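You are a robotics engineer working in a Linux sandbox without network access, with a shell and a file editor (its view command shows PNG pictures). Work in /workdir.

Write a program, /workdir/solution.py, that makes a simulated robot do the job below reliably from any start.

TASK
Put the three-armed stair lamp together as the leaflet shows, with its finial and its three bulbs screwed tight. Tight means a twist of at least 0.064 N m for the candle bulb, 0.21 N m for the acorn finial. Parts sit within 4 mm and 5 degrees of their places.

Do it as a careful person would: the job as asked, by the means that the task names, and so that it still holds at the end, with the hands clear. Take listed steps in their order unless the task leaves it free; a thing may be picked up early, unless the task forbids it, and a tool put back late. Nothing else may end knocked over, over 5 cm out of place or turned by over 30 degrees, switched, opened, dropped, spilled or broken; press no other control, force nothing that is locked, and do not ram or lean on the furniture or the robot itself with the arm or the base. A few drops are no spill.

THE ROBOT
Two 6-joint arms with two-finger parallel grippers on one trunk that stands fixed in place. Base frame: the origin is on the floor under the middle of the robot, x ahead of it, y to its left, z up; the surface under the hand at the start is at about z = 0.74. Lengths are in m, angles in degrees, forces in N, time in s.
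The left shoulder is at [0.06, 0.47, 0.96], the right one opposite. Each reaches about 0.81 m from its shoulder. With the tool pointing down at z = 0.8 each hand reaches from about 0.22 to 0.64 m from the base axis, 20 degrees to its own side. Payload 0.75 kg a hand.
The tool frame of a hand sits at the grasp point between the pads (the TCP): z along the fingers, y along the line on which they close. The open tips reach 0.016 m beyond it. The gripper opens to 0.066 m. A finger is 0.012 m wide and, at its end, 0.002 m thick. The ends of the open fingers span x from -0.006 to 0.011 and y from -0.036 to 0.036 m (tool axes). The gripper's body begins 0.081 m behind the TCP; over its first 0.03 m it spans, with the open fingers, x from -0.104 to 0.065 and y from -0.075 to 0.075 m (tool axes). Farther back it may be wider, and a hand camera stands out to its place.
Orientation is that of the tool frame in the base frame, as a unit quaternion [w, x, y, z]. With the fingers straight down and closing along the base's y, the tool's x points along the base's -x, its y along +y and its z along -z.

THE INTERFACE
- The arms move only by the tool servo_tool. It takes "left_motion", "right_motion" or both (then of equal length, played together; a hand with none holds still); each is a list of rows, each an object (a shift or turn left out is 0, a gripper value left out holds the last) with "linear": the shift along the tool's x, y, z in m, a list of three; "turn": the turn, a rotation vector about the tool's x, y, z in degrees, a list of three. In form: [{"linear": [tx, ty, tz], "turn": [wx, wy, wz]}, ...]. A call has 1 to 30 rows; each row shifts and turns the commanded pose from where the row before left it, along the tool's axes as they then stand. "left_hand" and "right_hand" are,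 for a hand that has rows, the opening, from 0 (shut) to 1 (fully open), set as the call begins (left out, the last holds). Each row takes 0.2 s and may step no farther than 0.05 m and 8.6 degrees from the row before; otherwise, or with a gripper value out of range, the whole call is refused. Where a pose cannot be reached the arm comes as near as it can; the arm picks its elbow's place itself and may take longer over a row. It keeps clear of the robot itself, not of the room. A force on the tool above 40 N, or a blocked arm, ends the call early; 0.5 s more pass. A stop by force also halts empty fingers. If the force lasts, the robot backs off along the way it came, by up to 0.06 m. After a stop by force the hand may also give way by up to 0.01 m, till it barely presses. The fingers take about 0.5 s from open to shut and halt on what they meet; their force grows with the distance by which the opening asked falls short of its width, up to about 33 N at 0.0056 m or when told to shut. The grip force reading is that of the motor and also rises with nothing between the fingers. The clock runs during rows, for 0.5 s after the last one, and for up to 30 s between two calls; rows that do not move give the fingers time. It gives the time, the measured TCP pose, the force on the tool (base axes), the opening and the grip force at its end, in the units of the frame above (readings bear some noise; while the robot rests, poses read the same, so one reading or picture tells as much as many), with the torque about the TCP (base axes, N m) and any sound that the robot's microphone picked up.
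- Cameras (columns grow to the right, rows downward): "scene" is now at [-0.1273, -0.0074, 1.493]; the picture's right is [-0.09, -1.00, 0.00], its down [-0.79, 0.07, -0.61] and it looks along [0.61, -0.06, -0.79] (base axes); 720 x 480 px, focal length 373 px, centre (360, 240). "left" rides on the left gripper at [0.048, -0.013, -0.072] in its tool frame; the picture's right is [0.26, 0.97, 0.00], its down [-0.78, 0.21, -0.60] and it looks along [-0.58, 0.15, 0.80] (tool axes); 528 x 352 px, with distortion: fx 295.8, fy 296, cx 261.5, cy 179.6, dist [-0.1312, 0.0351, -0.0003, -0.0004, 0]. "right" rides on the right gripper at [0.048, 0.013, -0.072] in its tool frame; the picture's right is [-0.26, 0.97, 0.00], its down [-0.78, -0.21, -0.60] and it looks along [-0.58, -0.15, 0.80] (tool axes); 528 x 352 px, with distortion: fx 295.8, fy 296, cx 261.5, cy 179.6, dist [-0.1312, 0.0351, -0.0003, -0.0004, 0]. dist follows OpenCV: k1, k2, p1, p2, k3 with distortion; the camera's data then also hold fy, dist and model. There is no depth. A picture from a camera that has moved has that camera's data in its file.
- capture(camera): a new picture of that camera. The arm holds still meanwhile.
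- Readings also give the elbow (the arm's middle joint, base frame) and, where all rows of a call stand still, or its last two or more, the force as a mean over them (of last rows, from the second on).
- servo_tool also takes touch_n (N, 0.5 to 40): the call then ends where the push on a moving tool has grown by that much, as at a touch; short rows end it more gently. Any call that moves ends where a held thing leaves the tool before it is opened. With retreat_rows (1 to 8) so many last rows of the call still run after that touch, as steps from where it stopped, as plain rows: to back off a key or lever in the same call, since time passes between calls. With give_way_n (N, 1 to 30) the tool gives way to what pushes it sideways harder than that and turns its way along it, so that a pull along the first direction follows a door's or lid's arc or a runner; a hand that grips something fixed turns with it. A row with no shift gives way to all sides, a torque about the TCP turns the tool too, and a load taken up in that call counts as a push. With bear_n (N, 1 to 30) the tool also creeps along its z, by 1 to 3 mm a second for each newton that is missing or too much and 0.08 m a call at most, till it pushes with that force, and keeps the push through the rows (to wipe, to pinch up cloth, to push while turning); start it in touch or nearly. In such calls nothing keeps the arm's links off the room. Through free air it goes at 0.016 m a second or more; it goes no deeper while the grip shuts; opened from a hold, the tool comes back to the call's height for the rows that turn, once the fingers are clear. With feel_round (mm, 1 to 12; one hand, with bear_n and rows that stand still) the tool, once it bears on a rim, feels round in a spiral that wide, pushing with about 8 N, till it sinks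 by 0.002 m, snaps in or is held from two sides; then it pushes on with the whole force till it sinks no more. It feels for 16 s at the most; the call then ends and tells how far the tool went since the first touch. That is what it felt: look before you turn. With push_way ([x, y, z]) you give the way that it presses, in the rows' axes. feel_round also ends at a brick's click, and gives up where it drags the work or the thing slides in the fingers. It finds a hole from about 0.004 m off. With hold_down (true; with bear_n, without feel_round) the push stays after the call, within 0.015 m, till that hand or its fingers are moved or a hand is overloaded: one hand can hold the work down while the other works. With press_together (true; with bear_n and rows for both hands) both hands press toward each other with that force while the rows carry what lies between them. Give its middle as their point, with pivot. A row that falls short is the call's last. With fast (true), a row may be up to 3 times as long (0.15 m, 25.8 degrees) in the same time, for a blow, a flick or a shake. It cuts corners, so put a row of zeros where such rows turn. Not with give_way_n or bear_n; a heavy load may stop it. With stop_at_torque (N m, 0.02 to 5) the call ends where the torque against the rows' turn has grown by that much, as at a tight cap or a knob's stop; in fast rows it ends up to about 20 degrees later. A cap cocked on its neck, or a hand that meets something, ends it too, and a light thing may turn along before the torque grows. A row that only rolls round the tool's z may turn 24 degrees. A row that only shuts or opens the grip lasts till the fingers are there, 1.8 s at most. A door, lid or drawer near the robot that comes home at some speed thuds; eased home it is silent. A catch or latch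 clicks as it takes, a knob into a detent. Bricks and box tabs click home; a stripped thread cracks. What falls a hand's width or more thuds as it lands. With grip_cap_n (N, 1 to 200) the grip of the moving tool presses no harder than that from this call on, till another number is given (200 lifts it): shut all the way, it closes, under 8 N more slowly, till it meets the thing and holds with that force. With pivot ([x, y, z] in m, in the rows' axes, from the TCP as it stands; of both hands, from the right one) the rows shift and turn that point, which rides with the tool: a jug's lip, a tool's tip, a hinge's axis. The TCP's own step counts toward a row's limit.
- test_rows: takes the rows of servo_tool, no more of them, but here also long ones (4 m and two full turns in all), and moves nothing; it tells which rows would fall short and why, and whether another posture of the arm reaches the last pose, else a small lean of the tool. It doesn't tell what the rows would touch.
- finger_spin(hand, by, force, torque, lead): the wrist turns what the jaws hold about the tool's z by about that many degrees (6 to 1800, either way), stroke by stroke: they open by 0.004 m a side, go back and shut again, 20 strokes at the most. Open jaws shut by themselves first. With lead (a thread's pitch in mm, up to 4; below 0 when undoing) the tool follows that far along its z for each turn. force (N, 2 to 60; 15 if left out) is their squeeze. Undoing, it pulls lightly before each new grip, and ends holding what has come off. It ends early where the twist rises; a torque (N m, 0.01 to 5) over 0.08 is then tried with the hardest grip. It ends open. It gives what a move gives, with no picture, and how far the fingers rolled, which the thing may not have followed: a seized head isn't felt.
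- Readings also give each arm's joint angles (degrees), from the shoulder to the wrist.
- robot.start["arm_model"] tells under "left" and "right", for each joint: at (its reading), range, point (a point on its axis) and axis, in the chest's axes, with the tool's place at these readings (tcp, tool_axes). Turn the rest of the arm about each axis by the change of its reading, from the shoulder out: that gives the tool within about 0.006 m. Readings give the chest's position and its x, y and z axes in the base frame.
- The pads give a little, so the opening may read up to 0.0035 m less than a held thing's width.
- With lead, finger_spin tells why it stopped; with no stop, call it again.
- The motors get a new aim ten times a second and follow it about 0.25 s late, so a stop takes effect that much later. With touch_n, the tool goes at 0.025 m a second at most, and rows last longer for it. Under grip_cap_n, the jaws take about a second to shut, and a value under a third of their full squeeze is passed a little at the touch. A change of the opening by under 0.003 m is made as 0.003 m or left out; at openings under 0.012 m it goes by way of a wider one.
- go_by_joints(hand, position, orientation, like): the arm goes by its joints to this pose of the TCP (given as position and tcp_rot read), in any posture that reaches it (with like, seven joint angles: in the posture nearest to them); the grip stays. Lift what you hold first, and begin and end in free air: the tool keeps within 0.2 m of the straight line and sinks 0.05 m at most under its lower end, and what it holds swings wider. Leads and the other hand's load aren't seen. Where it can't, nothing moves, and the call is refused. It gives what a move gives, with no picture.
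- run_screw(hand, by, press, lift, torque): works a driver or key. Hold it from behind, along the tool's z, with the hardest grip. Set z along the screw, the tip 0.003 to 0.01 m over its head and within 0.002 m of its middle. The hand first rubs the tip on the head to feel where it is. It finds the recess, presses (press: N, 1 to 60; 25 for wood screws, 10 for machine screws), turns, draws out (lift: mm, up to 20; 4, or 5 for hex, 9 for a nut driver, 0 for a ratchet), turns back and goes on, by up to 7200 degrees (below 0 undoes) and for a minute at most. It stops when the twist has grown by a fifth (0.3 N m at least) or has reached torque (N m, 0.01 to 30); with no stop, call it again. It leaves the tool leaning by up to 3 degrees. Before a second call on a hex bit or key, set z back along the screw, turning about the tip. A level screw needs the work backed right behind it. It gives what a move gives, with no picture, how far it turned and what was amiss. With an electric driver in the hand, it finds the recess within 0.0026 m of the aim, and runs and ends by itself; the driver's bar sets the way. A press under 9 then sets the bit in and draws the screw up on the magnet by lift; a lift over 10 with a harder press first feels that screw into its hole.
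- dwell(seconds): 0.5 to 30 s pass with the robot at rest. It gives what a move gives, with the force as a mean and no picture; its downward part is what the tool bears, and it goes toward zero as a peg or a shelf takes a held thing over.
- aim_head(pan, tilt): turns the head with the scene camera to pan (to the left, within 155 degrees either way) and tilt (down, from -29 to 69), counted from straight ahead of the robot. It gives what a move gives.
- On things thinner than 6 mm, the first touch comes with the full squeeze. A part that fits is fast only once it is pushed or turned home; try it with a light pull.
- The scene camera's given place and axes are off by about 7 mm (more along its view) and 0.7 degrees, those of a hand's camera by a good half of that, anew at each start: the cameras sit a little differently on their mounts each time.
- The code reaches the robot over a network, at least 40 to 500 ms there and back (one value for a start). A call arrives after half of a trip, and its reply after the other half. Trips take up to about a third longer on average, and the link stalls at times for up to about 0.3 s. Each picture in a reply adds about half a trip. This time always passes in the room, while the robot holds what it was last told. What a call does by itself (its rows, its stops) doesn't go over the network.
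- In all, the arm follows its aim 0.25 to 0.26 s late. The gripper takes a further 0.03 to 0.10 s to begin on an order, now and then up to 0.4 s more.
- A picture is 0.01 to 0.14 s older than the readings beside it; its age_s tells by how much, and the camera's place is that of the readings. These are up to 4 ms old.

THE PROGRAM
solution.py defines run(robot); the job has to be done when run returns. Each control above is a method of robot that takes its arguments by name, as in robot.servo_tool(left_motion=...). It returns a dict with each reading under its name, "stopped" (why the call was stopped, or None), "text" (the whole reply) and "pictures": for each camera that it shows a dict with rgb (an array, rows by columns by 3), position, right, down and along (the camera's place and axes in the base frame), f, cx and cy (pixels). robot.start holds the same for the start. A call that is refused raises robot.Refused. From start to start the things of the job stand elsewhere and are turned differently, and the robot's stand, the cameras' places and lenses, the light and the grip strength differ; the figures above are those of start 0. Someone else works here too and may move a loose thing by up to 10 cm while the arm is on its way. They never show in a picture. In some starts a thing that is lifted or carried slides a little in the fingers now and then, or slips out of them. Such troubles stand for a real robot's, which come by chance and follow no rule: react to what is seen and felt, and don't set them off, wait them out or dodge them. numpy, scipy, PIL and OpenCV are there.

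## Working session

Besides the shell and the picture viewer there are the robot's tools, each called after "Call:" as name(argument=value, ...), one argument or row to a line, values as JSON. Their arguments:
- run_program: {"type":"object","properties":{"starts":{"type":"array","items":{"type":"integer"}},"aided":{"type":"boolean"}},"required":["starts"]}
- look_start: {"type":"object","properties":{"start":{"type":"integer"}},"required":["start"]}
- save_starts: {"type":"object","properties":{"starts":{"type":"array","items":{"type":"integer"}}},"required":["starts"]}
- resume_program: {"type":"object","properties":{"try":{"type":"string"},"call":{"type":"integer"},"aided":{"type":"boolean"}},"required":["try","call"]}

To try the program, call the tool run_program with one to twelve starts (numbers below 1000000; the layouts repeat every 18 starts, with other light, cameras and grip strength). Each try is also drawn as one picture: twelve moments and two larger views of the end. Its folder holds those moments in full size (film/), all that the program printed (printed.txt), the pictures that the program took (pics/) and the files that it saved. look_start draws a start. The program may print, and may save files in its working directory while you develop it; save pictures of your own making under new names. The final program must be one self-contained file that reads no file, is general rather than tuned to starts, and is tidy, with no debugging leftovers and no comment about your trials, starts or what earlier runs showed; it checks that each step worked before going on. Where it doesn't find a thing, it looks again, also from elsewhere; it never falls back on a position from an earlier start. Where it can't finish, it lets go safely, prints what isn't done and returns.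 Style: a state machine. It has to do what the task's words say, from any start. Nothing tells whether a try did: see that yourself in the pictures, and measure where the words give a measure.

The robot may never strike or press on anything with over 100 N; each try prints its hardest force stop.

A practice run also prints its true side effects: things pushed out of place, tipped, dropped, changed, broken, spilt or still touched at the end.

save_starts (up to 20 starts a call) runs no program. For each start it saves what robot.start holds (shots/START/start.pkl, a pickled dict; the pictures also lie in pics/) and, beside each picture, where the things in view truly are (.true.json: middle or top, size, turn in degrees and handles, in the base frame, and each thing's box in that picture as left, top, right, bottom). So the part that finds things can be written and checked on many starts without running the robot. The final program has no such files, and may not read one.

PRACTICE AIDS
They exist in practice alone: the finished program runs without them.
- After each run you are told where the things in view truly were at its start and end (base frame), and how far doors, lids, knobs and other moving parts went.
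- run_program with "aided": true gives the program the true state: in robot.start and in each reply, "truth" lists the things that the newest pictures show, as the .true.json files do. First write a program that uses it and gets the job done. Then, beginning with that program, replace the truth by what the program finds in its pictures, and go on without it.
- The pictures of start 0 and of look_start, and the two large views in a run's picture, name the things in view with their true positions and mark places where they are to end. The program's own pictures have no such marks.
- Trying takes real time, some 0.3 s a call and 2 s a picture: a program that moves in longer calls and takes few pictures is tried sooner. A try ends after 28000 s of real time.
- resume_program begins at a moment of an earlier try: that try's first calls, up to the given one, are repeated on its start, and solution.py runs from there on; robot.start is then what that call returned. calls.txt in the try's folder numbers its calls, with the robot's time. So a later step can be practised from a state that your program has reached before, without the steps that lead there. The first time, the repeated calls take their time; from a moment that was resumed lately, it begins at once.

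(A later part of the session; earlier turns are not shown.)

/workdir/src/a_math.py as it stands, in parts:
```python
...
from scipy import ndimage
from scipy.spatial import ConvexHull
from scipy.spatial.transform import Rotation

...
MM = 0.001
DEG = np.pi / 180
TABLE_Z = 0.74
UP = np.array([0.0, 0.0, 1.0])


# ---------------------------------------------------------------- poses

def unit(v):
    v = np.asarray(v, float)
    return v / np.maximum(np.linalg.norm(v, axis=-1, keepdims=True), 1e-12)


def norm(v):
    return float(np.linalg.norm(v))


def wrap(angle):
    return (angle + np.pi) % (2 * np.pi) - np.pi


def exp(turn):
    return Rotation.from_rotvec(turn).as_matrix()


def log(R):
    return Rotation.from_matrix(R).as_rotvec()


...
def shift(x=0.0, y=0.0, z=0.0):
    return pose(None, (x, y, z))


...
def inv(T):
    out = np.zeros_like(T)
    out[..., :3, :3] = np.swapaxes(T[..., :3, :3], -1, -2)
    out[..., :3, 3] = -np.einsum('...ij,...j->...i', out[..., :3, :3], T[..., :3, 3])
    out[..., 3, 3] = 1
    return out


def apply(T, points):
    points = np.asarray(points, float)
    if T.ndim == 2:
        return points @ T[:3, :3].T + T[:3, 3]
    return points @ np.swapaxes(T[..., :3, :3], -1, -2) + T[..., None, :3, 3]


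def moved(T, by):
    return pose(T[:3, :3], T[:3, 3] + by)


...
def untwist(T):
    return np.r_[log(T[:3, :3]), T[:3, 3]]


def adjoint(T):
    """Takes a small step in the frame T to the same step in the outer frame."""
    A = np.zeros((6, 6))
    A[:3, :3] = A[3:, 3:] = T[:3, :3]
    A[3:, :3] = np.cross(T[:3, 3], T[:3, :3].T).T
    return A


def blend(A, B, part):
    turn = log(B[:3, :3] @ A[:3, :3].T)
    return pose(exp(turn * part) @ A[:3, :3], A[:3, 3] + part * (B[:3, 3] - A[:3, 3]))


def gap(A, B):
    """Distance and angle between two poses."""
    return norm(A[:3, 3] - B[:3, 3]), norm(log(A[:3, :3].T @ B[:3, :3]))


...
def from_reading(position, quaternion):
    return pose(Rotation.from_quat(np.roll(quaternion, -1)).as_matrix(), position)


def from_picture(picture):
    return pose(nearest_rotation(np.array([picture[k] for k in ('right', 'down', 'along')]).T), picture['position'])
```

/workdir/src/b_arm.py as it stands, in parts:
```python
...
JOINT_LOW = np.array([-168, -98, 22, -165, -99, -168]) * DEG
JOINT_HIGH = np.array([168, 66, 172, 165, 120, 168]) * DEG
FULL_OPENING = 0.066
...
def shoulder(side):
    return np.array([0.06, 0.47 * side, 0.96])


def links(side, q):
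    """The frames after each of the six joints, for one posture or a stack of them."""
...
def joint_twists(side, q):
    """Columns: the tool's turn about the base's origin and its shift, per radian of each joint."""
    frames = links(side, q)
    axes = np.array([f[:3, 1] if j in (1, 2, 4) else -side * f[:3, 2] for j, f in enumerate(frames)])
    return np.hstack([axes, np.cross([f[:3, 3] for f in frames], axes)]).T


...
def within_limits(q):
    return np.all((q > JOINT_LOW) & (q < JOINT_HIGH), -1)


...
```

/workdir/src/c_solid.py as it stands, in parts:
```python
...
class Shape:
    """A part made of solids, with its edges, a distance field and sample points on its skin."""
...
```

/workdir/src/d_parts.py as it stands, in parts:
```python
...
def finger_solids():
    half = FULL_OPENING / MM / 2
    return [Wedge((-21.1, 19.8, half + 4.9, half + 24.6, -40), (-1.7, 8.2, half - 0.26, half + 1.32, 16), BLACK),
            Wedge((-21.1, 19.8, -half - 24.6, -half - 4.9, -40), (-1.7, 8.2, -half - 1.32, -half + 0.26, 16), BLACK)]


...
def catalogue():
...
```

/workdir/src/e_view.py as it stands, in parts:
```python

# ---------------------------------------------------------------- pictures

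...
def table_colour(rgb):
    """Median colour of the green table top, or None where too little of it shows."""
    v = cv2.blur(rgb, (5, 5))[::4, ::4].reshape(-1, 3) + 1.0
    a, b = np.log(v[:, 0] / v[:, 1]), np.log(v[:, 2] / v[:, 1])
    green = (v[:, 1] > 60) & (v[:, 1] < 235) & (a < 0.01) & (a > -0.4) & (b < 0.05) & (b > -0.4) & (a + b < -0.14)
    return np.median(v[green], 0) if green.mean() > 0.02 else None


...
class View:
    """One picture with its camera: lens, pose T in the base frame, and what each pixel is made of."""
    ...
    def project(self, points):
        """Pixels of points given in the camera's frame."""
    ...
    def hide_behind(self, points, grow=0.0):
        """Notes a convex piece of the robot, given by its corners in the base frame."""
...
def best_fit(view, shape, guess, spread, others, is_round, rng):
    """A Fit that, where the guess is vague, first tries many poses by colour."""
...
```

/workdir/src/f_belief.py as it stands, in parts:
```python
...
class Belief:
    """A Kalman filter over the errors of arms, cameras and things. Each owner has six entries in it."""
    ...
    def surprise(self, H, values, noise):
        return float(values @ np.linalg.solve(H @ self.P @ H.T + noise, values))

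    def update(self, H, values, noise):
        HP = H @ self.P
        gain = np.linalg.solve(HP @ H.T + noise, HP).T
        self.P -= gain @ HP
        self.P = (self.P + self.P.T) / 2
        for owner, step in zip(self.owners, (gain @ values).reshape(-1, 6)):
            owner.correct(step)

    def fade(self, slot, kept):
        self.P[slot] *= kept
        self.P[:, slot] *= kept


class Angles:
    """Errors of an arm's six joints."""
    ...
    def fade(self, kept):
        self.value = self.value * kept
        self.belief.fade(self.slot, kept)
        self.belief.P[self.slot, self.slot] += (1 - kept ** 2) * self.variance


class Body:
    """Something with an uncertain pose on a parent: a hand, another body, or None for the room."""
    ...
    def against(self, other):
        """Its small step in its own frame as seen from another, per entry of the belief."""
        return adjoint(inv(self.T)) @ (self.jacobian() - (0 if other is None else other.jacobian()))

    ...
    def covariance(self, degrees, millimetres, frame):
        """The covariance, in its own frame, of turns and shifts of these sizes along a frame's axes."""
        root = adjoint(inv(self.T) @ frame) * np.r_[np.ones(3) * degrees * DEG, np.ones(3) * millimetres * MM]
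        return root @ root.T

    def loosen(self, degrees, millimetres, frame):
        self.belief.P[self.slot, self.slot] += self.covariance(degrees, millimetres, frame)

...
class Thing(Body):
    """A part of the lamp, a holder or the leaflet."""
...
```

```bash
cd /workdir && cat > src/g_hand.py <<'E'


# ---------------------------------------------------------------- the hands

FRICTION = np.array([0.22, 0.47, 0.25, 0.12, 0.12, 0.18]) * DEG
SAG = np.array([0.0, 0.9, 0.5, 0.0, 0.1, 0.0]) * DEG
STILL = {'linear': [0.0, 0.0, 0.0]}


def finger_section(z):
    """The limits x0, x1, y0, y1 of the finger on the +y side at depth z, y counted from its pad (mm)."""
    return np.array([-1.7, 8.2, -0.26, 1.32]) + (16 - z) / 56 * np.array([-19.4, 11.6, 5.16, 23.28])


def finger_balls():
    balls = [(x, 16, z, 14) for x in (-10, 5, 20) for z in (-53, -69)]
    for z in (15.2, 12, 8, 3, -3, -10, -18, -27, -38):
        x0, x1, y0, y1 = finger_section(z)
        r = (y1 - y0) / 2
        balls += [(x, y0 + r, z, r) for x in np.linspace(x0 + 0.8 * r, x1 - 0.8 * r, 3)]
    return np.array(balls) * MM


FINGER_BALLS = finger_balls()
BODY_BALLS = MM * np.array([(x, y, -96, 17) for x in (-9, 9) for y in range(-63, 64, 21)]
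                           + [(x, y, z, 19) for x in (-92, -68) for y in (-10, 10) for z in (-114, -138)]
                           + [(53, -13, -85, 19), (53, 13, -85, 19), (33, 0, -100, 20), (-40, 0, -125, 22),
                              (0, 0, -130, 33), (0, 0, -165, 33), (0, 0, -200, 38)])


def gripper_balls(opening):
    """Balls (x, y, z, radius) that cover the gripper, in the tool frame."""
    finger = FINGER_BALLS + (0, opening / 2, 0, 0)
    return np.vstack([BODY_BALLS, finger, finger * (1, -1, 1, 1)])


def limb_balls(frames):
    """Centres of seven balls along the forearm, from the elbow on, and of five along the upper arm."""
    return np.concatenate([apply(frames[2], np.outer(np.linspace(0, 0.26, 7), UP)),
                           apply(frames[1], np.outer(np.linspace(0.05, 0.3, 5), UP))], -2)


LIMB_RADII = np.r_[[0.04] * 5, [0.032] * 2, [0.045] * 5]


class Hand:
    """One arm: its readings, the errors in them, and the aim that its motors hold."""

    def __init__(self, belief, call, start, name):
        self.name, self.call = name, call
        self.side = 1 if name == 'left' else -1
        self.base = Body(belief, np.eye(4))
        self.base.loosen(0.15, 2, shift(*shoulder(self.side)))
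        self.offset = Angles(belief, (1.2, 1.5, 1.5, 3, 3, 3))
        self.play = Angles(belief, (0.08, 0.08, 0.1, 0.15, 0.15, 0.15))
        self.q = None
        self.read(start)
        self.given_mount = inv(links(self.side, self.q)[-1]) @ from_picture(start['pictures'][name])
        self.camera = Body(belief, self.given_mount, self)
        self.camera.loosen(0.35, 3.5, self.camera.T)
        self.fingers = Body(belief, np.eye(4), self)
        self.sag, self.slack, self.aim = SAG, np.zeros(6), self.q - SAG
        self.load = None

    # -- where it is

    def read(self, reply):
        self.opening = reply[self.name + '_grip_width']
        self.take_reading(np.delete(reply[self.name + '_joint angles'], 2) * DEG, 0.03 * DEG,
                          from_reading(reply[self.name + '_position'], reply[self.name + '_tcp_rot']))

    def read_picture(self, picture):
        self.take_reading(self.q, 0.3 * DEG, from_picture(picture) @ inv(self.given_mount))

    def take_reading(self, q, roughly, T):
        """Joint angles that agree best with the rounded angles q and the tool pose T."""
        F = links(self.side, q)[-1]
        scale = np.r_[[0.03 * DEG] * 3, [0.05 * MM] * 3]
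        rows = np.vstack([adjoint(inv(F)) @ joint_twists(self.side, q) / scale[:, None], np.eye(6) / roughly])
        q = q + np.linalg.lstsq(rows, np.r_[untwist(inv(F) @ T) / scale, np.zeros(6)], rcond=None)[0]
        if self.q is not None:
            self.play.fade(np.exp(-norm((q - self.q) * (1, 1, 1, 0.5, 0.5, 0.3)) / (30 * DEG)))
        self.q = q

    def frames(self, q):
        return [self.base.T @ f for f in links(self.side, q + self.offset.value + self.play.value)]

    @property
    def T(self):
        return self.frames(self.q)[-1]

    def jacobian(self):
        J = self.base.jacobian()
        joints = adjoint(self.base.T) @ joint_twists(self.side, self.q + self.offset.value + self.play.value)
        J[:, self.offset.slot] = J[:, self.play.slot] = joints
        return J

    def postures(self, T):
        """The joint readings at which the tool truly has these poses."""
        return postures(self.side, inv(self.base.T) @ T) - self.offset.value - self.play.value

    def posture_near(self, T, q):
        found = q + wrap(self.postures(T) - q)
        return found[np.argmin(np.nan_to_num(np.abs(found - q).sum(1), nan=99))]

    def balls(self):
        frames, gripper = self.frames(self.q), gripper_balls(self.opening)
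        return np.vstack([apply(frames[-1], gripper[:, :3]), limb_balls(frames)]), np.r_[gripper[:, 3], LIMB_RADII]

    # -- moving

    def lead(self, q, before):
        """The aim that takes the joints from one posture to the next against their sag and friction."""
        slack = np.clip(self.slack + 25 * (q - before), -FRICTION, FRICTION)
        return q - self.sag + slack

    def note_aim(self, aim):
        self.slack = np.clip(self.slack + aim - self.aim, -FRICTION, FRICTION)
        self.aim = aim

    def learn_sag(self):
        self.sag = np.clip(self.q + self.slack - self.aim, SAG - 3 * DEG, SAG + 3 * DEG)

    def jump(self, q):
        """Goes by the joints to a posture, through free air."""
        aim = self.lead(q, self.q)
        T = links(self.side, aim)[-1]
        reply = self.call('go_by_joints', hand=self.name, position=T[:3, 3].tolist(),
                          orientation=np.roll(Rotation.from_matrix(T[:3, :3]).as_quat(), 1).tolist(),
                          like=np.insert(aim / DEG, 2, 0).tolist())
        self.note_aim(aim)
        if reply['stopped'] or np.abs(self.q - q).max() > 6 * DEG:
            self.lose_aim()
            raise Trouble(f'the {self.name} arm did not get where it was sent: {reply["stopped"]}')
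        self.learn_sag()

    def lose_aim(self):
        """After a stop the robot holds an aim of its own, near where it stands."""
        self.slack, self.aim = np.zeros(6), self.q - self.sag

    def row_to(self, aim):
        step = inv(links(self.side, self.aim)[-1]) @ links(self.side, aim)[-1]
        self.note_aim(aim)
        turn = log(step[:3, :3]) / DEG
        return {'linear': step[:3, 3].tolist(), 'turn': (turn * (norm(turn) > 1e-4)).tolist()}

    def send(self, rows, **more):
        for first in range(0, len(rows), 30):
            reply = self.call('servo_tool', **{self.name + '_motion': rows[first:first + 30]}, **more)
            if reply['stopped']:
                self.lose_aim()
                raise Trouble(f'the {self.name} hand was stopped: {reply["stopped"]}')
        return reply

    def glide(self, goal, pace=20 * MM, free=True):
        """Moves the tool along a straight line to a pose, at most pace per row."""
        distance, angle = gap(self.T, goal)
        count = int(max(np.ceil(distance / pace), np.ceil(angle / (5 * DEG)), 1))
        path = [self.q]
        for k in range(count):
            path.append(self.posture_near(blend(self.T, goal, (k + 1) / count), path[-1]))
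        if np.isnan(path).any() or np.abs(np.diff(path, axis=0)).max() > 25 * DEG:
            raise Trouble(f'the {self.name} arm cannot follow a straight line there')
        rows = []
        for before, q in zip(path, path[1:]):
            aim = self.lead(q, before)
            parts = int(np.ceil(np.abs(aim - self.aim).max() / (30 * DEG) + 1e-9))
            rows += [self.row_to(self.aim + (aim - self.aim) / (parts - k)) for k in range(parts)]
        self.send(rows + [STILL])
        if free:
            self.learn_sag()

    def slide(self, point, by, pace=5 * MM, free=True):
        """Shifts a point of the tool frame by a short way without turning the aim, which would unsettle the wrist."""
        count = int(max(np.ceil(norm(by) / pace), 1))
        goal, q, rows = apply(self.T, point), self.q, []
        for _ in range(count):
            goal = goal + by / count
            aimed, here = links(self.side, self.aim)[-1], apply(self.frames(q)[-1], point)
            per_shift = np.linalg.solve(joint_twists(self.side, self.aim), np.eye(6)[:, 3:])
            moves = (adjoint(shift(*-here)) @ joint_twists(self.side, q + self.offset.value))[3:]
            d = np.zeros(3)
            for _ in range(150):
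                wanted = self.slack + per_shift @ d
                turn = wanted - np.clip(wanted, -FRICTION, FRICTION)
                d = np.clip(d + 0.4 * (goal - here - moves @ turn), -18 * MM, 18 * MM)
            aim = postures(self.side, moved(aimed, d))
            aim = self.aim + wrap(aim - self.aim)[int(self.aim[4] < 0)]
            if np.isnan(aim).any():
                raise Trouble(f'the {self.name} arm is at the end of its reach')
            q = q + turn
            rows.append(self.row_to(aim))
        self.send(rows + [STILL, STILL])
        if free:
            self.learn_sag()

    def settle(self, goal, point=(0, 0, 0), within=0.6 * MM, tries=6):
        """Brings the tool to a pose, judged at a point of it; tells how far off that point is."""
        for attempt in range(tries + 1):
            off = apply(goal, point) - apply(self.T, point)
            askew = gap(self.T, goal)[1] > 1.0 * DEG * (1 + attempt / 4)
            if attempt == tries or (not askew and norm(off * (1, 1, 0.6)) < within):
                return norm(off[:2])
            if askew or norm(off) > 6 * MM:
                self.glide(goal)
            else:
                self.slide(point, off)

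    def set_opening(self, opening, squeeze=200):
        self.send([STILL] * 3, **{self.name + '_hand': float(np.clip(opening / FULL_OPENING, 0, 1))},
                  grip_cap_n=squeeze)
E
cat > src/h_world.py <<'E'


# ---------------------------------------------------------------- the robot among the things

class Head:
    """The scene camera's pose as the robot gives it."""

    def __init__(self, picture):
        self.T = from_picture(picture)

    @staticmethod
    def jacobian():
        return np.zeros((6, Belief.SIZE))


class World:
    """All that is known about the robot and the table, kept up to date from pictures."""

    SEEN = 0.5

    def __init__(self, robot):
        self.robot, self.belief, self.rng = robot, Belief(), np.random.default_rng(0)
        self.kinds, self.open_fingers = catalogue(), Shape(finger_solids())
        self.hands = [Hand(self.belief, self.call, robot.start, name) for name in ('left', 'right')]
        self.head = Head(robot.start['pictures']['scene'])
        self.eye = Body(self.belief, np.eye(4), self.head)
        self.eye.loosen(0.6, (5, 5, 9), self.eye.T)
        self.things = [Thing(self.belief, kind) for kind in self.kinds.values() for _ in range(kind.count)]
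        self.table_colours = {}

    def call(self, tool, **arguments):
        try:
            reply = getattr(self.robot, tool)(**arguments)
        except self.robot.Refused as refusal:
            for hand in self.hands:
                hand.lose_aim()
            raise Trouble(f'{tool} was refused: {refusal}') from None
        if 'left_position' in reply:
            for hand in self.hands:
                hand.read(reply)
        return reply

    def all(self, name):
        return [thing for thing in self.things if thing.kind.name == name]

    def known(self, but=()):
        return [thing for thing in self.things if thing.known and thing not in but]

    # -- looking

    def picture(self, hand=None):
        """A new view from a hand's camera, or from the head."""
        name, camera = (hand.name, hand.camera) if hand else ('scene', self.eye)
        picture = self.call('capture', camera=name)['pictures'][name]
        if hand:
            hand.read_picture(picture)
        else:
            self.head.T = from_picture(picture)
        colour = table_colour(picture['rgb'])
        if colour is not None or name not in self.table_colours:
            self.table_colours[name] = np.array([137.0, 150.0, 124.0]) if colour is None else colour
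        view = View(picture, camera.T, self.table_colours[name])
        view.camera = camera
        return view

    def mask_robot(self, view):
        view.robot_depth[:] = 9
        corners = np.array([(x, y, z) for x in (-1, 1) for y in (-1, 1) for z in (-1, 1)])
        for hand in self.hands:
            if view.camera is not hand.camera:
                for centre, radius in zip(*hand.balls()):
                    view.hide_behind(centre + corners * (0.85 * radius + 4 * MM), 1)
                continue
            depths = np.arange(16, -65, -4)
            sections = [[(x, y + hand.opening / MM / 2, z) for x in s[:2] for y in s[2:]]
                        for z, s in zip(depths, map(finger_section, depths))]
            for mirror in (1, -1):
                for piece in zip(sections, sections[1:]):
                    view.hide_behind(apply(hand.T, np.vstack(piece) * (MM, mirror * MM, MM)), 3)

    def find_fingers(self, hand, view):
        """Measures how the camera sits on the hand, from the open fingers in its picture."""
        relation = hand.fingers.against(hand.camera)
        spread = relation @ self.belief.P @ relation.T
        fit = best_fit(view, self.open_fingers, hand.T, spread, [], False, self.rng)
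        if fit is None or fit.support < 0.4:
            return False
        self.belief.update(fit.rows @ relation, fit.values, fit.noise(0.05 * MM))
        view.T = hand.camera.T
        return True

    def in_front_of(self, view, thing, T):
        """The known things that may hide parts of a thing at pose T."""
        eye, middle = view.T[:3, 3], apply(T, thing.shape.centre)
        way, found = unit(middle - eye), []
        for other in self.known(but=[thing]):
            to = other.middle - eye
            if norm(to - way * np.clip(to @ way, 0, norm(middle - eye))) < other.shape.radius + thing.shape.radius:
                found.append((other.shape, other.T))
        return found

    def measure(self, view, thing, play=(1.0, 1.0)):
        """Fits a thing where it is believed to be, give or take play (degrees, mm), and learns from that.

        Gives True if it is there, False if it is not, and None if this view cannot tell.
        """
        relation = thing.against(view.camera)
        spread = relation @ self.belief.P @ relation.T + thing.covariance(*play, thing.level_frame)
        fit = best_fit(view, thing.shape, thing.T, spread, self.in_front_of(view, thing, thing.T),
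                       thing.kind.is_round, self.rng)
        self.note(view, thing, fit)
        if fit is None:
            return None
        if fit.support < self.SEEN or fit.edges < 20:
            return False if fit.support < 0.35 and fit.edges >= 30 else None
        H, noise = fit.rows @ relation, fit.noise((5 if thing.kind.name == 'leaflet' else 0.15) * MM)
        if self.belief.surprise(H, fit.values, noise) > 30:
            if fit.support < 0.62:
                return None
            thing.loosen(*play, thing.level_frame)
        self.belief.update(H, fit.values, noise)
        view.T = view.camera.T
        return True

    def note(self, view, thing, fit):
        pass

    def look(self, hand=None, first=()):
        """Takes a picture and measures all that it shows; gives the view, with the outcome for each thing."""
        view = self.picture(hand)
        self.mask_robot(view)
        sizes = {}
        for thing in self.known():
            middle = apply(inv(view.T), thing.middle)
            size = view.focal[0] * thing.shape.radius / norm(middle)
            outside = np.abs(view.project(middle) - view.middle) - view.middle
            if middle[2] > 0 and outside.max() < size and (hand is None or norm(middle) < 0.45 or thing in first):
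                sizes[thing] = size
        view.outcome = {}
        for thing in sorted(sizes, key=lambda t: (t.kind.name == 'leaflet', t in first, -sizes[t])):
            view.outcome[thing] = seen = self.measure(view, thing)
            if seen is not None:
                thing.misses = 0 if seen else thing.misses + 1
        return view

    # -- keeping clear

    @staticmethod
    def gaps(centres, radii, obstacles, limit):
        """For each set of balls, its least distance from the obstacles (shape, pose), up to limit."""
        least = np.full(len(centres), limit)
        for shape, T in obstacles:
            offset = centres - apply(T, shape.centre)
            near = np.einsum('kni,kni->kn', offset, offset) < (shape.radius + radii + limit) ** 2
            sets, balls = np.nonzero(near)
            if len(sets):
                np.minimum.at(least, sets, shape.distance(apply(inv(T), centres[sets, balls])) - radii[balls])
        return least

    def obstacles(self, but=()):
        return [(thing.shape, thing.T) for thing in self.known(but)]

    def clearance(self, hand, q, opening, obstacles, limit=30 * MM, others=True):
        """For each posture, how far the hand and arm stay from the table, the obstacles and the rest of the robot."""
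        frames, gripper = hand.frames(q), gripper_balls(opening)
        limb = limb_balls(frames)
        centres = np.concatenate([apply(frames[-1], gripper[:, :3]), limb], 1)
        radii = np.r_[gripper[:, 3], LIMB_RADII]
        padded = radii + np.where(radii > 16 * MM, 4 * MM, 0)
        least = np.minimum(self.gaps(centres, padded, obstacles, limit), (centres[..., 2] - padded).min(1) - TABLE_Z)
        bench = np.maximum(centres[:, :len(gripper), 0] - 0.195, centres[:, :len(gripper), 2] - 0.84)
        least = np.minimum(least, (bench - padded[:len(gripper)]).min(1))
        body = centres[:, :len(BODY_BALLS) - 3, None]
        own = np.linalg.norm(body - limb[:, None], axis=3) - BODY_BALLS[:-3, 3, None] - (LIMB_RADII - 10 * MM)
        least = np.minimum(least, np.where(own.min((1, 2)) < 0, -1, 1))
        if others:
            there, sizes = self.other(hand).balls()
            big, large = radii > 10 * MM, sizes > 10 * MM
            apart = np.linalg.norm(centres[:, big, None] - there[large], axis=3) - radii[big, None] - sizes[large]
            least = np.minimum(least, apart.min((1, 2)) - 40 * MM)
        return least

    def load_clearance(self, thing, poses, obstacles, limit=30 * MM):
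        points = apply(poses, thing.shape.skin[::1 + len(thing.shape.skin) // 250])
        least = self.gaps(points, np.zeros(points.shape[1]), obstacles, limit)
        return np.minimum(least, points[..., 2].min(1) - TABLE_Z)

    def other(self, hand):
        return self.hands[1 - self.hands.index(hand)]

    # -- travelling

    def room_at(self, hand, q):
        obstacles = self.obstacles(but=[hand.load])
        room = self.clearance(hand, q, hand.opening, obstacles)
        if hand.load:
            room = np.minimum(room, self.load_clearance(hand.load, hand.frames(q)[-1] @ hand.load.local, obstacles))
        return room

    def route(self, hand, goal, margin):
        """Postures that lead to the goal by straight moves of the joints, clear of everything; None if none do."""
        start = hand.q
        ends = self.room_at(hand, np.array([start, goal]))
        tips = hand.frames(np.array([start, goal]))[-1][:, :3, 3]

        def free(a, b):
            count = 2 + int(np.abs((b - a) * (0.6, 0.6, 0.5, 0.25, 0.25, 0.12)).sum() / (12 * MM))
            q = np.linspace(a, b, count)
            away = np.linalg.norm(hand.frames(q)[-1][:, None, :3, 3] - tips, axis=2)
            need = np.minimum(margin, (np.minimum(ends, margin) - 3 * MM + 0.2 * away).min(1))
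            return all((self.room_at(hand, q[k::3]) >= need[k::3]).all() for k in range(min(3, count)))

        def raised(q, height):
            for inward in (0, 0.3, 0.7):
                T = hand.frames(q)[-1]
                back = unit((shoulder(hand.side) - T[:3, 3]) * (1, 1, 0))
                higher = hand.posture_near(moved(T, height * (UP + inward * back)), q)
                if within_limits(higher):
                    return higher
            return q

        if free(start, goal):
            return [goal]
        for height in (0.03, 0.06, 0.1, 0.15, 0.22):
            a, b, middle = raised(start, height), raised(goal, height), raised((start + goal) / 2, 1.5 * height)
            for vias in ([a], [b], [a, b], [a, middle, b]):
                stops = [start, *vias, goal]
                if all(free(p, q) for p, q in zip(stops, stops[1:])):
                    return stops[1:]
        trees = [[[start]], [[goal]]]
        for _ in range(150):
            base = raised(start + self.rng.uniform() * (goal - start), self.rng.uniform(0.02, 0.25))
            q = np.clip(base + self.rng.normal(0, (12, 12, 12, 20, 20, 30)) * DEG, JOINT_LOW, JOINT_HIGH)
            if self.room_at(hand, q[None])[0] < margin:
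                continue
            joined = []
            for tree in trees:
                nearest = sorted(tree, key=lambda branch: norm(branch[-1] - q))[:2]
                joined.append(next((branch + [q] for branch in nearest if free(branch[-1], q)), None))
                tree += [joined[-1]] if joined[-1] else []
            if all(joined):
                return joined[0][1:] + joined[1][-2::-1]
        return None

    def travel(self, hand, goal):
        """Takes a hand through free air to a posture."""
        stops = self.route(hand, goal, 22 * MM) or self.route(hand, goal, 10 * MM)
        if stops is None:
            raise Trouble(f'no free way for the {hand.name} hand')
        for before, stop in zip([hand.q] + stops, stops):
            legs = int(np.ceil(np.abs((stop - before) * (1, 1, 1, 0.5, 0.7, 0.3)).max() / (40 * DEG)))
            for leg in range(legs):
                hand.jump(before + (stop - before) * (leg + 1) / legs)

    def park(self, hand):
        """Takes a hand out of the other's way and out of the head's view."""
        q = np.array([5, -25, 115, 0, 80, 0]) * DEG
        if np.abs(hand.q - q).max() > 8 * DEG:
            self.travel(hand, q)
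E
python3 - <<'E'
s=open('/workdir/src/a_math.py').read()
s=s.replace('''UP = np.array([0.0, 0.0, 1.0])
''','''UP = np.array([0.0, 0.0, 1.0])


class Trouble(Exception):
    """A step did not go as planned."""
''').replace('from scipy.spatial import ConvexHull\n','')
open('/workdir/src/a_math.py','w').write(s)
for f in('a_math','b_arm'): exec(open(f'/workdir/src/{f}.py').read())
print(links(1,np.array([5,-25,115,0,80,0])*DEG)[-1])
E
```

```text
[[-0.98106026  0.08715574  0.17298739  0.32088352]
 [ 0.08583165  0.9961947  -0.01513444  0.44717565]
 [-0.17364818  0.         -0.98480775  1.06029466]
 [ 0.          0.          0.          1.        ]]
```

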